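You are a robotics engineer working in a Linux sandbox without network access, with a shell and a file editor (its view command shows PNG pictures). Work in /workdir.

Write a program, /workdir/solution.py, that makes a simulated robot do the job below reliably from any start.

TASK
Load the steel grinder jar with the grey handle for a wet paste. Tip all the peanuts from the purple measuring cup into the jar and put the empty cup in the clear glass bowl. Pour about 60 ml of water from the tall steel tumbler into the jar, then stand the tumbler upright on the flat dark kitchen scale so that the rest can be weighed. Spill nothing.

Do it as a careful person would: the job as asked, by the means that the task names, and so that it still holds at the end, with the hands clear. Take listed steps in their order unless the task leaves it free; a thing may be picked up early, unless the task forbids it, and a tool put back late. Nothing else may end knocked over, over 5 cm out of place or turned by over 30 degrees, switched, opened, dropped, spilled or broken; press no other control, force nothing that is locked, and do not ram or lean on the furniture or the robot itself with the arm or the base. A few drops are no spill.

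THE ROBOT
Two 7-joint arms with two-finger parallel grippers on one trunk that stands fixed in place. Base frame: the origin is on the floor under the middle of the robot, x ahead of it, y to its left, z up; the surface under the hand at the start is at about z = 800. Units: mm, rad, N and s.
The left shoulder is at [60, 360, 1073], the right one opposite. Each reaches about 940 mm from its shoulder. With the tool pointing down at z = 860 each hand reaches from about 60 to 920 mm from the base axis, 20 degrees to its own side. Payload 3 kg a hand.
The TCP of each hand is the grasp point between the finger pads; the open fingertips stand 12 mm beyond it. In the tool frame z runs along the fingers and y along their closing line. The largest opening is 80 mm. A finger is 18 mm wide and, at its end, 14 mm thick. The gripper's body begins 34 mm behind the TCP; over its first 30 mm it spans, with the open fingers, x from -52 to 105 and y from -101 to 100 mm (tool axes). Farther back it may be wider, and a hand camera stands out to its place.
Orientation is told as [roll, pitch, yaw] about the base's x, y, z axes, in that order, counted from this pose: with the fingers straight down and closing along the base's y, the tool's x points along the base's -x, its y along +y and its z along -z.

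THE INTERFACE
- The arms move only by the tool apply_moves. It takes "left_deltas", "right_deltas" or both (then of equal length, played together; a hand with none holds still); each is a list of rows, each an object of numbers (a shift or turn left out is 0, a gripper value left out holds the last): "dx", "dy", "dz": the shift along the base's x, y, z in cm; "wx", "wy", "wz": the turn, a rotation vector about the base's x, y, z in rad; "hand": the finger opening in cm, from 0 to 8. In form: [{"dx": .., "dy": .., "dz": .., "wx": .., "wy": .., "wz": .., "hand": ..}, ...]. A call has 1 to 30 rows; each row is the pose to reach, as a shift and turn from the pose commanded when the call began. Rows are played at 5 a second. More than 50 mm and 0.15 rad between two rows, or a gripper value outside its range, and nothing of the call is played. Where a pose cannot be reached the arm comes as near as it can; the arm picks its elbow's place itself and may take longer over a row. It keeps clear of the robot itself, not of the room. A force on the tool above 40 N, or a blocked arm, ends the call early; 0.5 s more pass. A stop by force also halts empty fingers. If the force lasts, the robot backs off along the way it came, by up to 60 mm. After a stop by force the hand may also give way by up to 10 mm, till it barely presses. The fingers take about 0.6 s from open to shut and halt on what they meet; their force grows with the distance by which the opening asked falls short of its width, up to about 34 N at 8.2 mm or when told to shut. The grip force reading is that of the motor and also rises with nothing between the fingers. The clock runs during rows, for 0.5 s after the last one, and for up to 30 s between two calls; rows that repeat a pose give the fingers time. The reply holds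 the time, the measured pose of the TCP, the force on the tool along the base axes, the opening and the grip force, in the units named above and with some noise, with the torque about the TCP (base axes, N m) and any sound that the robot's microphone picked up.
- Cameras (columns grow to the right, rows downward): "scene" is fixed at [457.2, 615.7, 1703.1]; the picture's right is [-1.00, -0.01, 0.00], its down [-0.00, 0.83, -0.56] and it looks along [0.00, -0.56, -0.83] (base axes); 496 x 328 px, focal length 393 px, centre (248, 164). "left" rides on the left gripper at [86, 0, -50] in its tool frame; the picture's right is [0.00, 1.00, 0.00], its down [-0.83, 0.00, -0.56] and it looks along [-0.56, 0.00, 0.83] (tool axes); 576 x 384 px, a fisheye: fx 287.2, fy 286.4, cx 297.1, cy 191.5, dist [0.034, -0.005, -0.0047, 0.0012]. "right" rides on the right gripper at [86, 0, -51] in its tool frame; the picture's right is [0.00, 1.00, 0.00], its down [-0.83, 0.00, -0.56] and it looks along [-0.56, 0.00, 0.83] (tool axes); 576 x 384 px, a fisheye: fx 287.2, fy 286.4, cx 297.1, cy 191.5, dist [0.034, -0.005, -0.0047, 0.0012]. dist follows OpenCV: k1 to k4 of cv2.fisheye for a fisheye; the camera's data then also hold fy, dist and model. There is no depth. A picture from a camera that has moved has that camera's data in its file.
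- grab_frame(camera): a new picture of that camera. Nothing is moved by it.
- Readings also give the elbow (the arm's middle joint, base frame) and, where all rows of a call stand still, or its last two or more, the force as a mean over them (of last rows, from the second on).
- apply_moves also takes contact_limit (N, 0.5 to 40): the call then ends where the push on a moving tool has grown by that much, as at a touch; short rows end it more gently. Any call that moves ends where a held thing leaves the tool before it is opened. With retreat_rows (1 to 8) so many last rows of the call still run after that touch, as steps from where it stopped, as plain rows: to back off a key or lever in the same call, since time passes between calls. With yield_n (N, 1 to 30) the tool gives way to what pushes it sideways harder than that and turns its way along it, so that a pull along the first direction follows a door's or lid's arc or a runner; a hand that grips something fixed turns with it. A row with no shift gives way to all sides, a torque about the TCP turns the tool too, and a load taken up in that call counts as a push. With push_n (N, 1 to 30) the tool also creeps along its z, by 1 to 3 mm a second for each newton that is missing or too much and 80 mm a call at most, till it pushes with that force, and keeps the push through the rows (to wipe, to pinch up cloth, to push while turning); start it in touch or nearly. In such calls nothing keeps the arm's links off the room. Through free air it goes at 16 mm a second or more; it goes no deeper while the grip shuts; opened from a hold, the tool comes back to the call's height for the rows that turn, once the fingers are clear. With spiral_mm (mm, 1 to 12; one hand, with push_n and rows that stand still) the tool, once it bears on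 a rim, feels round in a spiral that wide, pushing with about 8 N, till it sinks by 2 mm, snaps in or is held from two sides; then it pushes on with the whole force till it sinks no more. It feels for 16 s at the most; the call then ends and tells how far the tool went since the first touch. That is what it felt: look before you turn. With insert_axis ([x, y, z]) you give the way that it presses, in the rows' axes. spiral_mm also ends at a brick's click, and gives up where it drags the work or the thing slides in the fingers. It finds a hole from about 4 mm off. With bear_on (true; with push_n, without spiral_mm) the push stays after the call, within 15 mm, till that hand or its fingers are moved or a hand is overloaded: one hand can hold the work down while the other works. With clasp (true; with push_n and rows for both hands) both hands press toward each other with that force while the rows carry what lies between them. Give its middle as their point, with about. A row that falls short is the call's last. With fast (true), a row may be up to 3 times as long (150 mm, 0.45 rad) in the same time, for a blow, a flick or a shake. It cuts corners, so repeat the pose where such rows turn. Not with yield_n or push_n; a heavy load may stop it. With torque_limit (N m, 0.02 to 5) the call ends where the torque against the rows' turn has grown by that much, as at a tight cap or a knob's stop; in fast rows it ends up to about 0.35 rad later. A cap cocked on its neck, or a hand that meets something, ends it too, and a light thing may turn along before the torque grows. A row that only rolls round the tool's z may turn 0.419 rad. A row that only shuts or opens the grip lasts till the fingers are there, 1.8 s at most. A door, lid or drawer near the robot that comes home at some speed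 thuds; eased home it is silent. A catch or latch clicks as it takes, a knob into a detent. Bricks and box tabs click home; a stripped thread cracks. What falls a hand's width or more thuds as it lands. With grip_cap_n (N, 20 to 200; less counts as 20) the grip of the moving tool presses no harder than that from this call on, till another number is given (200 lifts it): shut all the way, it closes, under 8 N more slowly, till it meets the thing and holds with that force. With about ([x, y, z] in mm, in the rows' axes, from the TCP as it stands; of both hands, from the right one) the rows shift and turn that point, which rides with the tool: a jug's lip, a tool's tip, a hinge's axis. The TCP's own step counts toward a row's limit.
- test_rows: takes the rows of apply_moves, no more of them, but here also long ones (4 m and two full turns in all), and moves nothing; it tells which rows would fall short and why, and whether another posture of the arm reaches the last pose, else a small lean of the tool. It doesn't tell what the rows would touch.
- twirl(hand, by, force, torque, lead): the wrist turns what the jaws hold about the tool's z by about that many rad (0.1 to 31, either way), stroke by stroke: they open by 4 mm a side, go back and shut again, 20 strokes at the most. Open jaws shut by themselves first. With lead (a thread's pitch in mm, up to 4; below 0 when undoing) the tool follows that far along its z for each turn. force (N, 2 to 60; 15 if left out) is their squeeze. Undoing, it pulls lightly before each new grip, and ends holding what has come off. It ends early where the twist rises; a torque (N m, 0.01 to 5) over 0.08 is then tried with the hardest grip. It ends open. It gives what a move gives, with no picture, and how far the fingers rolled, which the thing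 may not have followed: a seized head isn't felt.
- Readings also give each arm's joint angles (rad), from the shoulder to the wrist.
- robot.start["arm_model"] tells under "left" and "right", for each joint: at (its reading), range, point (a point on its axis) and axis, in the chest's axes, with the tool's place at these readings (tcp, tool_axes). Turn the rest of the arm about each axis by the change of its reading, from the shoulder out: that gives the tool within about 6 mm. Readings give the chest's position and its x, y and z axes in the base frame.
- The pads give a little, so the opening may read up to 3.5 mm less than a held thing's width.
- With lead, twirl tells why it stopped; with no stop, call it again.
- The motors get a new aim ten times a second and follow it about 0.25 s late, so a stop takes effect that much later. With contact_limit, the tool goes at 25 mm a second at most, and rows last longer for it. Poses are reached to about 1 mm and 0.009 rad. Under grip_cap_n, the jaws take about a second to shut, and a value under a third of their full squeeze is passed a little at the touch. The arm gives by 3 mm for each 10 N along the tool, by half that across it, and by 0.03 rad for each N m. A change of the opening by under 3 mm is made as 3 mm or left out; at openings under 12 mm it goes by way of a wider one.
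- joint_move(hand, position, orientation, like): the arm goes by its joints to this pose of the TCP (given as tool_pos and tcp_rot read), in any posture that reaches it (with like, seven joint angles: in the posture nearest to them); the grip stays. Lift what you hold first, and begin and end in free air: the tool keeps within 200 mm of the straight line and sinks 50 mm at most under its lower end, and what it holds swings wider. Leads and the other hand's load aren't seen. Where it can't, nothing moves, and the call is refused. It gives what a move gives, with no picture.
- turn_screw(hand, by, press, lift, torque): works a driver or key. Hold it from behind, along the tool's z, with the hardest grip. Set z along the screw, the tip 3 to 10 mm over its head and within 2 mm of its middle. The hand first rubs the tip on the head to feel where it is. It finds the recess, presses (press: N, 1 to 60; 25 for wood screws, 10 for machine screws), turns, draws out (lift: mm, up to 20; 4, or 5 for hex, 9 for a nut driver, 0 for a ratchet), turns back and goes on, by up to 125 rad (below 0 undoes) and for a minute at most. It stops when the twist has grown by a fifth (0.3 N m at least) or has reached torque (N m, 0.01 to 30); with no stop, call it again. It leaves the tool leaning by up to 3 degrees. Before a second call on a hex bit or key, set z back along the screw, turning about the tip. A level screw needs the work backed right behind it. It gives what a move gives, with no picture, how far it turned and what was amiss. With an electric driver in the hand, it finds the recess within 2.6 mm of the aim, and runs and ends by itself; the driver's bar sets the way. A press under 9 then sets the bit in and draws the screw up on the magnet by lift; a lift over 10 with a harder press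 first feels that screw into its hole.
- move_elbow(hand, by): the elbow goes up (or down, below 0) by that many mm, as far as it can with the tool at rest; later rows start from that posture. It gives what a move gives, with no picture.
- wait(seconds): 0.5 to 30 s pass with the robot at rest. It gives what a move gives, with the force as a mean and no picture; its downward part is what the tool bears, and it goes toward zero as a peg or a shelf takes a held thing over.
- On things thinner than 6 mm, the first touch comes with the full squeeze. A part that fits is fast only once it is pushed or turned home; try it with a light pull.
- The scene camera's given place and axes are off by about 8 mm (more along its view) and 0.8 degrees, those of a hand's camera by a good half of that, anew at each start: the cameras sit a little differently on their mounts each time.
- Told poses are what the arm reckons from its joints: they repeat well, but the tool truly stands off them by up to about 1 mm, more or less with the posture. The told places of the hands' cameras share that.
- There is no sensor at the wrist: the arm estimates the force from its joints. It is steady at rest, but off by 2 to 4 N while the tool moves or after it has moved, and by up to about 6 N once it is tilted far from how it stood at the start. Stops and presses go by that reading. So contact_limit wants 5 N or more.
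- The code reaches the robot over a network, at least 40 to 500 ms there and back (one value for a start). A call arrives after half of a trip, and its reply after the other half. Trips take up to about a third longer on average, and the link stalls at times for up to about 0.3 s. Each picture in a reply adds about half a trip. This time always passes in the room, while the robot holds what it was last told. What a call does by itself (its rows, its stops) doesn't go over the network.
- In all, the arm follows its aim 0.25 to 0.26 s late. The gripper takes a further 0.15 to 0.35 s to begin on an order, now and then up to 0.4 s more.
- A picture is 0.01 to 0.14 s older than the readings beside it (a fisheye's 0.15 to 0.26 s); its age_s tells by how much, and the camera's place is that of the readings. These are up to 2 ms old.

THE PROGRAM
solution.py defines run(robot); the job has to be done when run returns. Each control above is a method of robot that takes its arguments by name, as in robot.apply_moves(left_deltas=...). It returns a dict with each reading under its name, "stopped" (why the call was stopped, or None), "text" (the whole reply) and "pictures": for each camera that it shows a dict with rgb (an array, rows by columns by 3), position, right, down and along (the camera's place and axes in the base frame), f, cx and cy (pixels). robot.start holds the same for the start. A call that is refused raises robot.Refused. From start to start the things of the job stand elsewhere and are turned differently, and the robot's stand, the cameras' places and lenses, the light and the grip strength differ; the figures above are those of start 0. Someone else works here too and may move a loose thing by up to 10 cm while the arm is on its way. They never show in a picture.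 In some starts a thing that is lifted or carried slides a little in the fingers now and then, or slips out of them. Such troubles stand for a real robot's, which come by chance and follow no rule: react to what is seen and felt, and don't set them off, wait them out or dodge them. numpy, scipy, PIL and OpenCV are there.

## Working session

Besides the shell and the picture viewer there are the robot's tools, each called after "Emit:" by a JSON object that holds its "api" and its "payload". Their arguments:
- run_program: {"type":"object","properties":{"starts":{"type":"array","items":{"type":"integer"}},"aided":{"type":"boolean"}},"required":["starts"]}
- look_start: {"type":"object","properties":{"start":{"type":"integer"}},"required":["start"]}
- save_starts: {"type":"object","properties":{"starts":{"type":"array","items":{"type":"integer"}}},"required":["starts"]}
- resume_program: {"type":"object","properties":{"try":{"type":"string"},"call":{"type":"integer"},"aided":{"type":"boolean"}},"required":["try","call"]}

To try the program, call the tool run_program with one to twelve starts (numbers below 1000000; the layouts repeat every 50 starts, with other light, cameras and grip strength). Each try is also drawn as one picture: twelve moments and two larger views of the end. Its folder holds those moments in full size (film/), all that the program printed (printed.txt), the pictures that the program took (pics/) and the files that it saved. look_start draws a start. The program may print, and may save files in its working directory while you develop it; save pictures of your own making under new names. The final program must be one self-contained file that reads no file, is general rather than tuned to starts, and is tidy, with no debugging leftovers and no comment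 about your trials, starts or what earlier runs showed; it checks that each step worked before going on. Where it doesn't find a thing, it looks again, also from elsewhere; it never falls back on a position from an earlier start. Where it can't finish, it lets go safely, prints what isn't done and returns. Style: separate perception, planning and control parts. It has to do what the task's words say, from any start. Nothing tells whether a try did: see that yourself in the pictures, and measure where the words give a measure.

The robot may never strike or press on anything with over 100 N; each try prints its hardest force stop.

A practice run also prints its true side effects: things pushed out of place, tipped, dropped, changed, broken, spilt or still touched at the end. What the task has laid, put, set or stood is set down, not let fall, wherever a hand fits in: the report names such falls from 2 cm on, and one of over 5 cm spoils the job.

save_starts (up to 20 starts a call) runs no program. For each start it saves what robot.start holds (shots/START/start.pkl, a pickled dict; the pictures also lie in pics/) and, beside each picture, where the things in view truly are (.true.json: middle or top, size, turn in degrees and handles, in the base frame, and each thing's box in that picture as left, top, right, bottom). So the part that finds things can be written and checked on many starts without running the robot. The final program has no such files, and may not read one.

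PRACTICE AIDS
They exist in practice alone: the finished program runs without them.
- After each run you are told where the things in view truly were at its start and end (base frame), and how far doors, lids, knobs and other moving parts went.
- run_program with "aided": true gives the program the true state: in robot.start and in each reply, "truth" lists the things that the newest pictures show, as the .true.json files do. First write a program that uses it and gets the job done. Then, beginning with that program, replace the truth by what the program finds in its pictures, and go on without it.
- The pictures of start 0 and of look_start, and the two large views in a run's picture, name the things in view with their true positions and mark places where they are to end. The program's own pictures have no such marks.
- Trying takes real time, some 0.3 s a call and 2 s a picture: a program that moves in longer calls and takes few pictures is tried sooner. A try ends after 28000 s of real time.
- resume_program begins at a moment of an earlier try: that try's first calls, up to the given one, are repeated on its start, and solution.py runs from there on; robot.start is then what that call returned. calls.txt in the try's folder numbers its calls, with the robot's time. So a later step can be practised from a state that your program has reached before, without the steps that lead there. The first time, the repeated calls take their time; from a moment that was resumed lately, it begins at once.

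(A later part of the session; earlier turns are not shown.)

```bash
cat /tmp/bash_jobs.1000/8fcf4aedd016/stdout; cat /tmp/bash_jobs.1000/8fcf4aedd016/stderr; cat /tmp/bash_jobs.1000/8fcf4aedd016/rc; cat /tmp/a.txt /tmp/b.txt; cd /workdir; wc src/*; ls dev
```

```text
0 | l lean36 yaw-0 c0.3 pour[105, 0, 0, 0]1.0 goal1.0 | l lean34 yaw-0 c0.0 pour[60, 0, 0, 0]0.2 goal0.2 67s
1 | l lean36 yaw-0 c0.3 pour[105, 20, 100, 21]7.1 goal0.9 | l lean34 yaw-0 c0.0 pour[60, 0, 0, 0]0.3 goal0.2 89s
2 | l lean0 yaw180 c0.0 table5.3 | r lean36 yaw-0 c0.5 pour[255, 0, -100, 0]1.5 goal2.3 | l lean34 yaw-0 c0.0 pour[60, 0, 0, 1]0.3 goal0.2 182s
3 | l lean36 yaw-0 c0.3 pour[105, 0, 100, 6]3.3 table1.5 | r lean28 yaw-0 c0.1 goal0.9 | l lean34 yaw-0 c0.0 pour[255, 0, 0, 0]0.5 goal0.2 105s
4 | l lean36 yaw-0 c0.3 pour[105, 0, 0, 0]1.1 table1.7 | r lean28 yaw-0 c0.1 goal1.0 | l lean34 yaw-0 c0.0 pour[60, 0, 0, 0]0.2 goal0.2 87s
10 | r lean0 yaw155 c0.5 table2.5 | l lean36 yaw-0 c0.3 pour[120, 0, 0, 0]0.8 goal0.9 | l lean34 yaw-0 c0.0 pour[60, 0, 0, 0]0.3 goal0.2 143s
11 | l lean18 yaw-0 c0.0 table6.1 | r lean36 yaw-0 c1.0 pour[240, 0, -100, 4]1.9 goal2.1 | r lean34 yaw-0 c0.0 pour[300, -20, 0, 0]1.2 goal0.1 172s
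12 | l lean36 yaw-0 c0.5 pour[105, 20, 100, 16]7.1 table1.5 | r lean28 yaw-0 c0.1 goal0.9 | l lean34 yaw-0 c0.0 pour[75, 20, 0, 0]2.3 goal0.4 103s
13 | l lean28 yaw-20 c0.5 pour[120, -20, 100, 10]3.2 goal0.8 | l lean34 yaw-0 c0.0 pour[60, 0, 0, 1]0.3 goal0.2 28s
14 | l lean28 yaw20 c0.7 pour[120, 20, 100, 9]2.8 goal0.8 | l lean34 yaw-0 c0.0 pour[60, 0, 0, 0]0.3 goal0.2 72s
  183   921  6384 src/a_geometry.py
  414  2543 19779 src/b_perception.py
  523  3410 26854 src/c_planning.py
  441  1949 19739 src/d_control.py
 1561  8823 72756 total
base0.py
build.sh
cal0.py
e1.py
e2.py
e3.py
e4.py
e5.py
e6.py
e7.py
e8.py
e9.py
ev.py
fix004.pkl
ik0.py
lg.sh
lib.py
mont.py
plotlay.py
recm.py
snaps.py
sp.py
sub.py
summ.py
t1.py
t10.py
t11.py
t12.py
t2.py
t20.py
t21.py
t22.py
t23.py
t24.py
t25.py
t3.py
t30.py
t31.py
t32.py
t33.py
t34.py
t35.py
t36.py
t37.py
t38.py
t4.py
t5.py
t6.py
t7.py
t8.py
t9.py
tp.py
x_collect.py
x_debug.py
x_grip.py
x_hull.py
x_hull2.py
x_watch.py
y_cuponly.pycat: /tmp/bash_jobs.1000/8fcf4aedd016/rc: No such file or directory
```

```bash
cd /workdir; cat src/a_geometry.py; cat src/c_planning.py
```

```text
"""Load the grinder jar: peanuts from the measuring cup, then 60 ml of water from the tumbler.

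Geometry    poses, and the shapes of the hand and of the things
Perception  camera calibration, finding the things, the pose of a held vessel, its contents
Planning    arm model, clearances, and the choice of arm, grasp, pour and set-down
Control     motions of the arms, and the steps of the job with their checks

Lengths are in mm, angles in rad, volumes in ml. A pose is a 4 x 4 matrix in the base frame.
"""
from copy import copy
from dataclasses import dataclass, replace
from functools import cache
from itertools import combinations, islice, product

import cv2
import numpy as np
from scipy import ndimage, signal
from scipy.optimize import least_squares
from scipy.spatial.transform import Rotation

# ======================================================================================
# Geometry
# ======================================================================================

DEG = np.pi / 180
TABLE = 800.0
TABLE_FRONT = 410.0  # from this x on there surely is a table under a vessel
DOSE = 60.0
OPEN = 80.0
TOOL_DOWN = np.diag([-1.0, 1.0, -1.0, 1.0])


def shift(x=0.0, y=0.0, z=0.0):
    """Translations; like the rotations below it takes numbers or arrays of them."""
    offset = np.stack(np.broadcast_arrays(x, y, z), -1)
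    pose = np.tile(np.eye(4), offset.shape[:-1] + (1, 1))
    pose[..., :3, 3] = offset
    return pose


def plane_turn(angle, i, j):
    pose = np.tile(np.eye(4), np.shape(angle) + (1, 1))
    pose[..., i, i] = pose[..., j, j] = np.cos(angle)
    pose[..., j, i] = np.sin(angle)
    pose[..., i, j] = -np.sin(angle)
    return pose


def turn_x(angle):
    return plane_turn(angle, 1, 2)


def turn_y(angle):
    return plane_turn(angle, 2, 0)


def turn_z(angle):
    return plane_turn(angle, 0, 1)


def twist(values):
    """The pose given by a shift and a rotation vector."""
    pose = shift(*values[:3])
    pose[:3, :3] = Rotation.from_rotvec(values[3:]).as_matrix()
    return pose


def apply(pose, points):
    return points @ np.swapaxes(pose[..., :3, :3], -1, -2) + pose[..., None, :3, 3]


def difference(start, end):
    """Shift and rotation vector, in the base's axes, that lead from one pose to another."""
    turn = Rotation.from_matrix(end[:3, :3] @ start[:3, :3].T).as_rotvec()
    return end[:3, 3] - start[:3, 3], turn


def blend(start, end, share):
    move, turn = difference(start, end)
    pose = shift(*(start[:3, 3] + share * move))
    pose[:3, :3] = Rotation.from_rotvec(share * turn).as_matrix() @ start[:3, :3]
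    return pose


def distance(a, b):
    return float(np.linalg.norm(a[:3, 3] - b[:3, 3]))


def pose_gap(poses, pose):
    """How far poses are from one pose, in place and in turn together."""
    return np.linalg.norm((poses - pose) * [100, 100, 100, 1], axis=(-2, -1))


def heading(pose):
    return np.arctan2(-pose[..., 0, 1], pose[..., 1, 1])


def wrap(angle):
    return (angle + np.pi) % (2 * np.pi) - np.pi


def standing(x, y, yaw=0.0):
    """The pose of a thing that stands on the table."""
    return shift(x, y, TABLE) @ turn_z(yaw)


def leaning(lean):
    """The tool pointing down and by `lean` toward +x, with its camera on the +x side."""
    return turn_y(-lean) @ np.diag([1.0, -1.0, -1.0, 1.0])


def ring(radius, z, count):
    angle = np.arange(count) * 2 * np.pi / count
    return np.stack([radius * np.cos(angle), radius * np.sin(angle), np.full(count, z)], -1)


def lattice(*ranges):
    return np.array(list(product(*ranges)), float)


# Each thing's frame lies on its axis, at its foot. The cup's spout and the jar's handle point
# along +x, the cup's handle and the scale's display lie toward -x.
RIM = {  # radius and height of the middle of the rim
    "cup": (28.5, 35.0), "tumbler": (35.3, 94.2), "jar": (56.0, 102.0), "bowl": (94.5, 87.0)}
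HANDLE_HEIGHT = 31.0
SCALE_HALF = (110.0, 85.0)
SCALE_HEIGHT = 18.0
PAN_OFFSET = 18.0
BOWL_FLOOR = 5.5
FOOT = {"cup": 23.0, "tumbler": 32.0}  # radius
WALL_SLOPE = 0.038

SURFACE = {
    "jar": np.vstack([ring(58, 104, 72), ring(55, 80, 24), ring(53, 55, 24), ring(64, 28, 24),
                      lattice(range(60, 115, 9), (-14, 0, 14), (112,)),
                      lattice((75, 105), (-14, 14), (30, 50, 70, 90))]),
    "tumbler": np.vstack([ring(36, 95, 36), ring(35, 70, 18), ring(34, 45, 18), ring(33, 20, 18)]),
    "bowl": np.vstack([ring(96.5, 88, 90), ring(93, 89, 90), ring(91, 62, 45), ring(79, 36, 36),
                       ring(60, 14, 24)]),
    "cup": np.vstack([ring(30, 35, 18), lattice(range(-97, -30, 13), (-17, 17), (34,))]),
    "scale": lattice(range(-110, 111, 20), range(-85, 86, 17), (SCALE_HEIGHT,)),
}
FOOTPRINT = {  # upright cylinders that enclose a thing: place along its x, radius, height
    "jar": [(0, 66, 104), (88, 30, 112)], "tumbler": [(0, 36, 95)], "bowl": [(0, 97, 89)],
    "cup": [(0, 33, 35), (-48, 22, 35), (-80, 20, 35)], "scale": []}


def handle_half_width(x):
    return 18.7 + 0.07 * (x + 23)


def inner_radius(z):
    """Of the tumbler, at a height over its foot; its wall rounds off into the floor."""
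    return 31.15 + WALL_SLOPE * z - (6 - np.sqrt(36 - np.clip(7 - z, 0, 6) ** 2))


def water_volume(level):
    z = np.linspace(1, level, 200)
    return np.pi * np.mean(inner_radius(z) ** 2) * (level - 1) / 1000


def water_kept(tilt):
    """The most that the tumbler holds at a tilt; the water stands a little over the lip."""
    z = np.linspace(1, 95, 200)
    radius = inner_radius(z)
    edge = np.clip((radius[-1] - ((95 - z) * np.cos(tilt) + 1.8) / np.sin(tilt)) / radius, -1, 1)
    return np.mean(radius ** 2 * (np.arccos(edge) - edge * np.sqrt(1 - edge ** 2))) * 94 / 1000


def hand_boxes(opening):
    """Lower and upper corners of the boxes that make up the hand, in the tool frame."""
    gap = opening / 2
    return np.array([
        [(-9, gap, -11), (9, gap + 15, 12)], [(-9, -gap - 15, -11), (9, -gap, 12)],
        [(-11, gap, -37), (11, gap + 27, -11)], [(-11, -gap - 27, -37), (11, -gap, -11)],
        [(-20, -101, -66), (20, 101, -37)], [(-30, -103, -110), (30, 103, -66)],
        [(-52, -19, -86), (-20, 19, -44)], [(30, -10, -110), (80, 10, -72)],
        [(73, -22, -89), (108, 22, -52)], [(-50, -50, -160), (70, 50, -110)]], float)


def box_corners(boxes):
    return np.vstack([lattice(*box.T) for box in boxes])


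# ======================================================================================
# Planning
# ======================================================================================

CARRY_HEIGHT = TABLE + 140.0  # of a vessel's foot: above everything that it passes over
JUMP_HEIGHT = TABLE + 310.0  # the least height of the tool for moves by the joints
DISH_TOP = TABLE + 60.0  # the arm stays over dishes that take no part in the job,
APPLIANCE_TOP = TABLE + 195.0  # and over the appliances at the back of the counter
GOAL = {"cup": "bowl", "tumbler": "scale"}
# For each tilt in degrees, the lip's place beyond the jar's middle and over its rim. Peanuts are
# let out low so that nothing jumps; water runs back under the lip, so that reaches far in.
LIP_PATH = {
    "cup": [(0, 0, 49), (30, 6, 35), (60, 10, -20), (70, 6, -21), (100, 4, -15), (110, 4, -10), (120, 4, 0)],
    "tumbler": [(0, 0, 109), (20, 0, 103), (40, 0, 84), (50, 0, 61), (60, 0, 44), (70, 0, 31), (80, 0, 20)]}
FULL_TILT = {name: path[-1][0] * DEG for name, path in LIP_PATH.items()}
STAGES = np.linspace(0, 1, 13)  # the shares of the full tilt at which a pour is planned
FLOWING = slice(6, 11)  # the stages in which most comes out
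SWING_TILT = {"cup": 50 * DEG, "tumbler": 35 * DEG}
LAG = 14.0  # the water that is still about to flow when a pour is cut off
YAWS = np.arange(0, 360, 15) * DEG
REGRASP_COST = 3.0
USELESS = 100.0
STRETCHED = 0.47  # elbow angle of the straight arm


class Chain:
    """Kinematics of one arm, for many postures at once."""

    def __init__(self, model, chest):
        self.reference = np.array(model["at"])
        self.low, self.high = np.array(model["range"]).T
        self.points = apply(chest, np.array(model["point"]))
        axes = np.array(model["axis"]) @ chest[:3, :3].T
        self.axes = axes / np.linalg.norm(axes, axis=1, keepdims=True)
        self.skew = np.array([np.cross(np.eye(3), axis) for axis in self.axes])
        tool_turn = Rotation.from_matrix(np.array(model["tool_axes"]).T).as_rotvec()
        self.tool = chest @ twist(np.r_[model["tcp"], tool_turn])
        self.shoulder = self.points[0]
        self.side = np.sign(self.shoulder[1])
        self.rest_pose = shift(270, 670 * self.side, TABLE + 420) @ turn_z(np.pi + 0.95 * self.side) @ leaning(0)
        self.rest = self.solve(self.rest_pose[None])[0][0]
        self.missed = []  # tool poses that the arm has fallen short of

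    def forward(self, q):
        """Tool poses, and points on and directions of the joint axes."""
        angle = (q - self.reference)[..., None, None]
        turns = np.eye(3) + np.sin(angle) * self.skew + (1 - np.cos(angle)) * (self.skew @ self.skew)
        links = np.tile(np.eye(4), (len(q), 7, 1, 1))
        links[..., :3, :3] = turns
        links[..., :3, 3] = self.points - np.einsum("njab,jb->nja", turns, self.points)
        for j in range(1, 7):
            links[:, j] = links[:, j - 1] @ links[:, j]
        points = np.einsum("njab,jb->nja", links[..., :3, :3], self.points) + links[..., :3, 3]
        axes = np.einsum("njab,jb->nja", links[..., :3, :3], self.axes)
        return links[:, 6] @ self.tool, points, axes

    def step(self, q, goals):
        """The least change of the joints toward the goals, as the robot itself makes it."""
        tool, points, axes = self.forward(q)
        turn = Rotation.from_matrix(goals[:, :3, :3] @ tool[:, :3, :3].transpose(0, 2, 1)).as_rotvec()
        error = np.hstack([(goals[:, :3, 3] - tool[:, :3, 3]) / 1000, turn])
        columns = np.concatenate([np.cross(axes, tool[:, None, :3, 3] - points) / 1000, axes], 2)
        normal = columns.transpose(0, 2, 1) @ columns + 5e-5 * np.eye(6)
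        change = (columns @ np.linalg.solve(normal, error[..., None]))[..., 0]
        change /= np.maximum(1, np.abs(change).max(1, keepdims=True) / 0.5)
        return q + change, np.linalg.norm(error * [1000, 1000, 1000, 200, 200, 200], axis=1)

    def wrist_turn(self, poses):
        """About where the last joint stands when the tool has the heading of these poses."""
        reach = poses[..., :2, 3] - self.shoulder[:2]
        turn = self.side * (heading(poses) - np.arctan2(reach[..., 1], reach[..., 0]))
        middle = (self.low[6] + self.high[6]) / 2
        return middle + wrap(turn - middle)

    def solve(self, goals, swing=0.0):
        """Postures with the elbow up, and swung aside, that reach the goals, and their misses."""
        reach = goals[:, :2, 3] - self.shoulder[:2]
        q = np.tile([0.0, 0.3, 0.0, 1.9, 0.0, 1.0, 0.0], (len(goals), 1))
        q[:, 0] = -self.side * np.arctan2(reach[:, 1], reach[:, 0]) - swing
        q[:, 2] = swing
        q[:, 6] = self.wrist_turn(goals)
        for _ in range(16):
            q, miss = self.step(np.clip(q, self.low, self.high), goals)
        return q, miss

    def aloft(self, pose):
        """A tool pose raised to where the hand can swing freely, and drawn in if it is far out."""
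        rise = max(JUMP_HEIGHT - pose[2, 3], 0)
        out = pose[:2, 3] - self.shoulder[:2]
        reach = np.linalg.norm(out)
        return shift(*(-out / reach * np.clip(reach - 600, 0, rise / 2)), rise) @ pose

    def spheres(self, q):
        """Centres and radii of spheres that cover the wrist, the forearm and the elbow."""
        tool, points, axes = self.forward(q)
        tcp, along = tool[:, :3, 3], tool[:, :3, 2]
        elbow, wrist, across = points[:, 3], points[:, 5], axes[:, 5]
        centres = [tcp - 135 * along, tcp - 185 * along, tcp - 235 * along, wrist,
                   wrist + 70 * across, wrist - 70 * across,
                   0.7 * wrist + 0.3 * elbow, 0.35 * wrist + 0.65 * elbow, elbow]
        return np.stack(centres, 1), np.array([50.0, 52, 52, 62, 52, 52, 75, 70, 95])


def shortfall(value, least, ample):
    """A cost that is 0 from `ample` on, rises to 1 at `least`, and is infinite below that."""
    return np.where(value < least, np.inf, np.clip((ample - value) / (ample - least), 0, 1) ** 2)


def cylinder_gap(points, centre, radius, top):
    out = np.linalg.norm(points[..., :2] - centre, axis=-1) - radius
    up = points[..., 2] - top
    return np.hypot(np.maximum(out, 0), np.maximum(up, 0)) + np.minimum(np.maximum(out, up), 0)


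def surface_points(things, without):
    return np.vstack([apply(pose, SURFACE[name]) for name, pose in things.items()
                      if name not in without])


def least_gap(poses, points, gap_of, within):
    """For each pose the least gap between the points and a shape that rides on the pose."""
    flat = poses.reshape(-1, 4, 4)
    near = np.linalg.norm(points - flat[:, None, :3, 3], axis=-1) < within
    gaps = np.full(near.shape, 60.0)
    gaps[near] = gap_of(apply(np.linalg.inv(flat), points)[near].T.astype(np.float32))
    return gaps.min(1).reshape(poses.shape[:-2])


def hand_bottom(tools, opening):
    return apply(tools, box_corners(hand_boxes(opening)))[..., 2].min(-1)


def hand_gap(tools, opening, points):
    boxes = hand_boxes(opening).astype(np.float32)

    def gap_of(local):
        return np.sqrt(np.min([((local - np.clip(local, low, high)) ** 2).sum(0)
                               for low, high in boxes[..., None]], 0))

    return np.minimum(least_gap(tools, points, gap_of, 190), 2 * (hand_bottom(tools, opening) - TABLE) - 10)


def vessel_gap(name, poses, points):
    radius, height = RIM[name]

    def gap_of(local):
        wall = np.interp(local[2], (0, height), (FOOT[name], radius))
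        out = np.maximum(np.hypot(local[0], local[1]) - wall, 0)
        return np.hypot(out, local[2] - np.clip(local[2], 0, height))

    return least_gap(poses, points, gap_of, height + 70)


def raised(poses, height=CARRY_HEIGHT):
    """A vessel upright at a height, over where these poses have it."""
    return shift(poses[..., 0, 3], poses[..., 1, 3], height) @ turn_z(heading(poses))


def straight(starts, ends, count):
    """Poses from start to end (the start left out) that keep the end's orientation."""
    share = np.linspace(0, 1, count + 1)[1:, None]
    path = np.repeat(ends[..., None, :, :], count, -3)
    path[..., :3, 3] += (1 - share) * (starts - ends)[..., None, :3, 3]
    return path


def timed_rows(poses, step, turn):
    """The rows of as many calls as a path needs; each call starts and ends gently."""
    spans = [max(np.linalg.norm(move) / step, np.linalg.norm(angle) / turn, 1e-6)
             for move, angle in map(difference, poses, poses[1:])]
    marks = np.r_[0, np.cumsum(spans)]
    calls = int(np.ceil(marks[-1] / 27))
    count = int(np.ceil(marks[-1] / calls)) + 2
    speed = np.minimum(np.minimum(np.arange(1, count + 1), np.arange(count, 0, -1)), 3)
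< truncated lines 359-430 >
....ndarray
    path: np.ndarray
    way: np.ndarray
    posture: np.ndarray  # at the end of the transit


@dataclass
class Pick:
    cost: float
    side: str
    vessel: np.ndarray
    grip: Grip
    posture: np.ndarray  # with the hand at carrying height over the vessel


def cup_grip(lean, yaw, pours):
    """The cup is taken by its body: its thin handle pivots between the pads and works loose."""
    pose = shift(z=33 if pours else 30) @ turn_z(yaw * DEG) @ leaning(lean * DEG)
    return Grip(pose, 57.0, abs(np.sin(yaw * DEG)), pours)


GRIPS = {
    "cup": [cup_grip(lean, yaw, True) for lean, yaw in product((36, 28), (0, -20, 20))]
    + [cup_grip(lean, yaw, False) for lean, yaw in product((18, 0), (0, -25, 25, 180, 155, 205))],
    "tumbler": [Grip(shift(z=81) @ leaning(34 * DEG), 70.0)]}


def pour_options(name, grip, things):
    lips = np.arange(-60, 61, 20) * DEG
    between_fingers = np.cos(lips - heading(grip.pose @ leaning(0))) > np.cos(65 * DEG)
    ways = lattice(YAWS, lips[between_fingers], np.array([0, -100, 100]) * DEG, *[[0]] * len(STAGES))
    tilts = STAGES * FULL_TILT[name]
    points = surface_points(things, [name, "scale"])

    def gap(poses):
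        tools = poses @ grip.pose
        return np.min([vessel_gap(name, poses, points) + 1, hand_gap(tools, grip.width, points),
                       hand_bottom(tools, grip.width) - TABLE - 20], 0)

    lowest, extra = pour_poses(name, things["jar"], ways, tilts), ways[:, 3:]
    tight = np.ones(extra.shape, bool)
    while tight.any() and extra.max() < 60:
        tight[tight] = gap(shift(z=extra[tight]) @ lowest[tight]) < 7.5
        extra[tight] += 2.5
    ways = ways[~tight.any(1)]
    between = pour_poses(name, things["jar"], ways, (tilts[1:] + tilts[:-1]) / 2)
    costs = ways[:, 3:][:, FLOWING].mean(1) / 3.5 + shortfall(gap(between).min(1), 5, 7)
    costs += (ways[:, 1] / {"cup": 40 * DEG, "tumbler": 20 * DEG}[name]) ** 2
    costs += np.abs(ways[:, 2]) * {"cup": 0.2, "tumbler": 1.0}[name]
    poses = pour_poses(name, things["jar"], ways, tilts)
    return Options(np.concatenate([raised(poses[:, :1]), poses], 1), costs, ways).best()


def set_down_options(grip, ends, costs, points):
    """Options that lower a vessel straight down to one of the given poses, clear of the points."""
    tops = raised(ends)
    above = shift(z=CARRY_HEIGHT - ends[:, 2, 3]) @ ends
    halfway = np.array([blend(top, end, 0.5) for top, end in zip(tops, above)]).reshape(-1, 4, 4)
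    paths = np.concatenate([np.stack([tops, halfway, above], 1), straight(above, ends, 5)], 1)
    gaps = hand_gap(paths[:, -3:] @ grip.pose, OPEN, points).min(1)
    return Options(paths, costs + 1.5 * shortfall(gaps, 4, 16), ends).best()


def goal_options(name, grip, things):
    """The tumbler stands on the pan, the cup on the bowl's floor.

    The hand is wider than the bowl; rolled a little and off the middle, one end of it dips in.
    """
    if name == "tumbler":
        ends = things["scale"] @ shift(PAN_OFFSET, 0, SCALE_HEIGHT) @ turn_z(YAWS)
        costs = np.zeros(len(ends))
    else:
        yaw, side, lean = lattice(YAWS, (-1, 1), (0, 12, 24)).T
        lowest = np.interp(lean, (0, 12, 24), (45, 50, 60))
        tools = (things["bowl"] @ turn_z(yaw) @ shift(lean, 25 * side, lowest)
                 @ turn_x(10 * DEG * side) @ leaning(lean * DEG))
        ends = tools @ np.linalg.inv(grip.pose)
        over_floor = apply(ends, ring(FOOT["cup"], 0, 24))[..., 2].min(1) - TABLE - BOWL_FLOOR
        ends[:, 2, 3] -= np.minimum(over_floor, 0)
        costs = (np.maximum(over_floor, 0) / 10) ** 2 + 4 * (1 - ends[:, 2, 2])
    return set_down_options(grip, ends, costs, surface_points(things, [name, GOAL[name]]))


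def at_goal(name, things):
    return np.linalg.norm((things[name] - things[GOAL[name]])[:2, 3]) < 60


def table_places(name, things):
    """Poses, turned any way, that are clear of the other things at the vessel's own place."""
    if name == "tumbler":
        return things[name] @ turn_z(YAWS)
    places = np.concatenate([things[name] @ shift(-back) @ turn_z(YAWS) @ shift(ahead)
                             for back, ahead in ((0, 0), (34, 34), (50, 0))])
    own = apply(places, SURFACE[name])
    others = surface_points(things, [name])
    gaps = np.linalg.norm(own[:, :, None, :2] - others[:, :2], axis=-1).min((1, 2))
    toward_edge = places[:, 0, 3] < min(things[name][0, 3] - 1, TABLE_FRONT)
    return places[(gaps >= min(gaps[0], 15)) & ~toward_edge]


def price(pick, costs):
    """Of a pick with its steps; for a later step that is too awkward the vessel can be taken anew."""
    return pick.cost + costs[0] + sum(min(cost, REGRASP_COST + 1) for cost in costs[1:])


class Planner:
    """Weighs whole motions by playing them on the arm model, among things that stand still."""

    def __init__(self, chains, things):
        self.chains, self.things = chains, dict(things)
        self.resting = {side: chain.spheres(chain.rest[None]) for side, chain in chains.items()}
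        self.options = cache(lambda step, name, grip: step(name, grip, self.things))
        self.shortlist = cache(self.shortlist)

    def arm_gap(self, side, q):
        """The least gap between the arm's links and the room or the rest of the robot."""
        centres, radii = self.chains[side].spheres(q)
        from_jar = centres[..., :2] - self.things["jar"][:2, 3]
        outside = np.stack([35 - from_jar[..., 0], 180 - np.abs(from_jar[..., 1]),
                            centres[..., 2] - APPLIANCE_TOP])
        gaps = np.minimum(centres[..., 2] - DISH_TOP, np.linalg.norm(np.maximum(outside, 0), axis=0))
        for name, pose in self.things.items():
            for x, radius, height in FOOTPRINT[name]:
                middle = pose[:2, 3] + x * pose[:2, 0]
                gaps = np.minimum(gaps, cylinder_gap(centres, middle, radius, TABLE + height))
        for other, chain in self.chains.items():
            column = cylinder_gap(centres, chain.shoulder[:2], 110, chain.shoulder[2] + 60)
            gaps[:, :6] = np.minimum(gaps, column)[:, :6]
            if other != side:
                others, sizes = self.resting[other]
                apart = np.linalg.norm(centres[:, :, None] - others[:, None], axis=-1) - sizes - 45
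                gaps = np.minimum(gaps, apart.min(2))
        return (gaps - radii).min(1)

    def play(self, side, q, tools, slack=1.0):
        """Follow a tool path from each posture; gives the last postures and the costs."""
        chain = self.chains[side]
        q = np.array(np.broadcast_to(q, (len(tools), 7)))
        worst, travel = np.zeros(len(q)), np.zeros(len(q))
        for goals in tools.swapaxes(0, 1):
            live = np.flatnonzero(np.isfinite(worst))
            if not len(live):
                break
            new = q[live]
            for _ in range(3):
                new, miss = chain.step(new, goals[live])
            jump = np.abs(new - q[live])
            margin = np.minimum(new - chain.low, chain.high - new).min(1)
            cost = (shortfall(-miss, -3, -2) + shortfall(-jump[:, :6].max(1), -0.6, -0.25)
                    + 2 * shortfall(margin, 0.02 + 0.08 * slack, 0.35)
                    + 2 * shortfall(new[:, 3] - STRETCHED, 0.1 + 0.2 * slack, 0.75)
                    + 2 * shortfall(self.arm_gap(side, new), 8 * slack, 50)
                    + sum(4.0 * (pose_gap(goals[live], pose) < 70) for pose in chain.missed))
            worst[live] = np.maximum(worst[live], cost)
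            travel[live] += np.linalg.norm(jump, axis=1)
            q[live] = new
        return q, worst + 0.1 * travel

    def fresh_starts(self, side, tools):
        """The best posture from which to follow each tool path, and the cost of doing so."""
        swings = np.repeat([0.0, 0.6, -0.6], len(tools))
        paths = np.concatenate([tools] * 3)
        postures, miss = self.chains[side].solve(paths[:, 0], swings)
        costs = np.where(miss < 1, 0.2 * np.abs(swings), np.inf)
        costs[miss < 1] += self.play(side, postures[miss < 1], paths[miss < 1], 0.5)[1]
        best = costs.reshape(3, -1).argmin(0) * len(tools) + np.arange(len(tools))
        return postures[best], costs[best]

    def shortlist(self, side, step, name, grip):
        """The options of a step that suit an arm best, and what the best costs at the least."""
        options = self.options(step, name, grip)
        if not len(options.costs):
            return options, np.inf
        costs = options.costs + self.fresh_starts(side, options.paths @ grip.pose)[1]
        return options.best(30, costs), costs.min()

    def transits(self, side, q, start, ends, grip, detour):
        """Upright carries; with a detour the vessel is turned at an easy distance from the shoulder."""
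        chain = self.chains[side]
        here, there = start[:2, 3] - chain.shoulder[:2], ends[:, :2, 3] - chain.shoulder[:2]
        sweep = wrap(np.arctan2(there[:, 1], there[:, 0]) - np.arctan2(here[1], here[0]))
        expected = sweep + chain.side * (chain.wrist_turn(ends @ grip.pose) - q[6])
        turn = expected + wrap(heading(ends) - heading(start) - expected)
        share = np.linspace(0, 1, 21)[1:]
        middle = (here + there) / 2
        if detour:
            middle *= 540 / np.linalg.norm(middle, axis=1, keepdims=True)
        knots = (0, 0.25, 0.75, 1) if detour else (0, 0.5, 0.5, 1)
        weights = [np.interp(share, knots, w)[:, None] for w in ((1, 0, 0, 0), (0, 1, 1, 0), (0, 0, 0, 1))]
        place = (chain.shoulder[:2] + weights[0] * here + weights[1] * middle[:, None]
                 + weights[2] * there[:, None])
        turned = np.interp(share, knots, (0, 0.05, 0.95, 1)) if detour else share
        righting = np.array([blend(np.linalg.inv(raised(start)) @ start, np.eye(4), min(4 * done, 1)) for done in share])
        return (shift(place[..., 0], place[..., 1], CARRY_HEIGHT)
                @ turn_z(heading(start) + turn[:, None] * turned) @ righting)

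    def route(self, side, q, start, grip, options, slack=1.0):
        """The best route to one of the options for a vessel at carrying height, if there is one."""
        if not len(options.costs):
            return None
        transits = np.concatenate([self.transits(side, q, start, options.paths[:, 0], grip, detour)
                                   for detour in (False, True)])
        which = np.tile(np.arange(len(options.costs)), 2)
        postures, costs = self.play(side, q, transits @ grip.pose, slack)
        costs += options.costs[which] + np.repeat([0, 0.2], len(options.costs))
        live = np.isfinite(costs)
        costs[live] += self.play(side, postures[live], options.paths[which[live], 1:] @ grip.pose, slack)[1]
        k = costs.argmin()
        if not np.isfinite(costs[k]):
            return None
        return Route(costs[k], transits[k], options.paths[which[k]], options.ways[which[k]], postures[k])

    def picks(self, name, places, grips):
        """The feasible ways to pick a vessel up from any of these places."""
        descents = np.concatenate([raised(places)[:, None], straight(raised(places), places, 5)], 1)
        points = surface_points(self.things, [name])
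        found = []
        for grip in grips:
            tools = descents @ grip.pose
            costs = grip.cost + 3 * shortfall(hand_gap(tools[:, 2:], OPEN, points).min(1), 4, 20)
            clear = np.flatnonzero(np.isfinite(costs))
            for side in self.chains if len(clear) else ():
                found += [Pick(costs[k] + cost, side, places[k], grip, posture)
                          for k, posture, cost in zip(clear, *self.fresh_starts(side, tools[clear]))
                          if np.isfinite(cost)]
        return sorted(found, key=lambda pick: pick.cost)

    def pouring_picks(self, name, places, steps):
        """The picks that may do for the steps, the most promising first."""
        def estimate(pick):
            return price(pick, [self.shortlist(pick.side, step, name, pick.grip)[1] for step in steps])

        picks = self.picks(name, places, [grip for grip in GRIPS[name] if grip.pours])
        return sorted((pick for pick in picks if np.isfinite(estimate(pick))), key=estimate)

    def rehearse(self, name, pick, steps):
        """What a pick and the steps after it cost when they are played one after the other."""
        q, start, costs = pick.posture, raised(pick.vessel), []
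        for step in steps:
            route = self.route(pick.side, q, start, pick.grip, self.shortlist(pick.side, step, name, pick.grip)[0])
            costs.append(route.cost if route else np.inf)
            if not route:
                break
            q, start = route.posture, route.path[0]
        return price(pick, costs)

    def regrasp_places(self, name, steps):
        """Places on the table, and what the steps cost from each; a place that is of no use costs much."""
        places = table_places(name, self.things)
        costs, tries = np.full(len(places), USELESS), np.zeros(len(places))
        for pick in self.pouring_picks(name, places, steps) if name == "cup" else ():
            k = pose_gap(places, pick.vessel).argmin()
            if costs[k] == USELESS and tries[k] < 2:
                costs[k] = min(self.rehearse(name, pick, steps), USELESS)
                tries[k] += 1
        return places, costs

    def best_pick(self, name, steps):
        """How to take a vessel for the steps that are left, and whether only to turn it first."""
        place = self.things[name] @ turn_z(YAWS if name == "tumbler" else YAWS[:1])
        rehearsed = ((self.rehearse(name, pick, steps), pick, False) for pick in self.pouring_picks(name, place, steps))
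        choices = list(islice((choice for choice in rehearsed if choice[0] < USELESS), 6))
        if name == "cup" and all(cost > REGRASP_COST + 3 for cost, _, _ in choices):
            places = self.regrasp_places(name, steps)
            for pick in self.picks(name, place, GRIPS[name])[:10]:
                options = set_down_options(pick.grip, *places, surface_points(self.things, [name]))
                route = self.route(pick.side, pick.posture, raised(pick.vessel), pick.grip, options)
                if route and route.cost < USELESS:
                    choices.append((REGRASP_COST + pick.cost + route.cost, pick, True))
        return min(choices, key=lambda choice: choice[0], default=(np.inf, None, False))[1:]

    def viewpoints(self, side, q, tool):
        """Tool poses above and around this one that the arm can reach with the tool as it is turned."""
        level = shift(*tool[:3, 3]) @ turn_z(heading(tool))
        offsets = [(60, 0, 110), (150, 0, 70), (0, 120, 70), (0, -120, 70), (-100, 0, 70), (0, 0, 60)]
        poses = level @ shift(*np.transpose(offsets)) @ np.linalg.inv(level) @ tool
        return poses[np.isfinite(self.play(side, q, straight(tool, poses, 6), 0.0)[1])]
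```

```bash
cd /workdir; sed -n 165,255p src/c_planning.py
```

```text
    return path


def timed_rows(poses, step, turn):
    """The rows of as many calls as a path needs; each call starts and ends gently."""
    spans = [max(np.linalg.norm(move) / step, np.linalg.norm(angle) / turn, 1e-6)
             for move, angle in map(difference, poses, poses[1:])]
    marks = np.r_[0, np.cumsum(spans)]
    calls = int(np.ceil(marks[-1] / 27))
    count = int(np.ceil(marks[-1] / calls)) + 2
    speed = np.minimum(np.minimum(np.arange(1, count + 1), np.arange(count, 0, -1)), 3)
    for call in range(calls):
        places = np.interp((call + np.cumsum(speed) / speed.sum()) * marks[-1] / calls, marks, range(len(poses)))
        firsts = np.minimum(places.astype(int), len(spans) - 1)
        yield [blend(poses[k], poses[k + 1], place - k) for k, place in zip(firsts, places)]


def survey_poses(side, ahead, aside):
    """Tool poses that show one half of the table from different sides and heights."""
    return [shift(x + ahead, side * (y + aside), TABLE + z) @ turn_z(side * yaw * DEG) @ leaning(lean * DEG)
            for x, y, z, yaw, lean in [(650, 170, 320, 250, 28), (520, 270, 340, 180, 24), (520, 130, 170, 95, 34)]]


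def differ(name, a, b, by):
    """Whether two poses of a thing lie more than so many mm apart, in any way that matters."""
    marks = np.array({"cup": [(28, 0, 35), (-50, 0, 31)], "tumbler": [(0, 0, 0), (0, 0, 94)],
                      "jar": [(0, 0, 0), (60, 0, 0)]}.get(name, [(0, 0, 0)]), float)
    return np.linalg.norm(apply(a, marks) - apply(b, marks), axis=1).max() > by


def tilt_that_keeps(volume):
    tilts = np.arange(88, 4, -1) * DEG
    return np.interp(volume, [water_kept(tilt) for tilt in tilts], tilts)


def water_stroke(start, end):
    """The tilts, row by row, of one pour that is cut off before the stream thins to a dribble."""
    count = int(np.clip((end - start) / (1.2 * DEG), 4, 21))
    return np.r_[np.linspace(start, end, count + 1)[1:], [end] * 4, end - np.array([3, 8, 13, 17, 19]) * DEG]


def pour_poses(name, jar, way, tilts):
    """Poses of a vessel that is tilted with its lip over the jar.

    A way holds the direction of the pour, the place of the lip on the rim, the angle by which
    the vessel swings round the jar before anything flows, and extra height for each stage.
    """
    radius, height = RIM[name]
    direction, lip, swing = np.moveaxis(way[..., :3], -1, 0)[..., None]
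    extra = way[..., 3:] @ [np.interp(tilts / FULL_TILT[name], STAGES, unit) for unit in np.eye(len(STAGES))]
    direction = direction - swing * np.clip(1 - tilts / SWING_TILT[name], 0, 1)
    marks, ahead, over_rim = np.transpose(LIP_PATH[name])
    ahead, over_rim = np.interp(tilts / DEG, marks, ahead), np.interp(tilts / DEG, marks, over_rim)
    return (shift(jar[0, 3], jar[1, 3], TABLE + RIM["jar"][1] + 2 + over_rim + extra)
            @ turn_z(direction) @ shift(ahead) @ turn_y(tilts) @ shift(-radius, 0, -height) @ turn_z(-lip))


@dataclass(eq=False)
class Grip:
    pose: np.ndarray  # of the tool, in the vessel's frame
    width: float  # of the vessel between the pads
    cost: float = 0.0
    pours: bool = True  # the others only serve to turn the vessel on the table


@dataclass
class Options:
    """Alternatives for one step: the vessel's path from carrying height on, and a cost."""
    paths: np.ndarray
    costs: np.ndarray
    ways: np.ndarray

    def best(self, count=None, costs=None):
        costs = self.costs if costs is None else costs
        keep = np.argsort(costs)[:np.isfinite(costs).sum()][:count]
        return Options(self.paths[keep], self.costs[keep], self.ways[keep])


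@dataclass
class Route:
    """How a held vessel is brought to a step, and the step itself."""
    cost: float
    transit: np.ndarray
    path: np.ndarray
    way: np.ndarray
    posture: np.ndarray  # at the end of the transit


@dataclass
class Pick:
    cost: float
```

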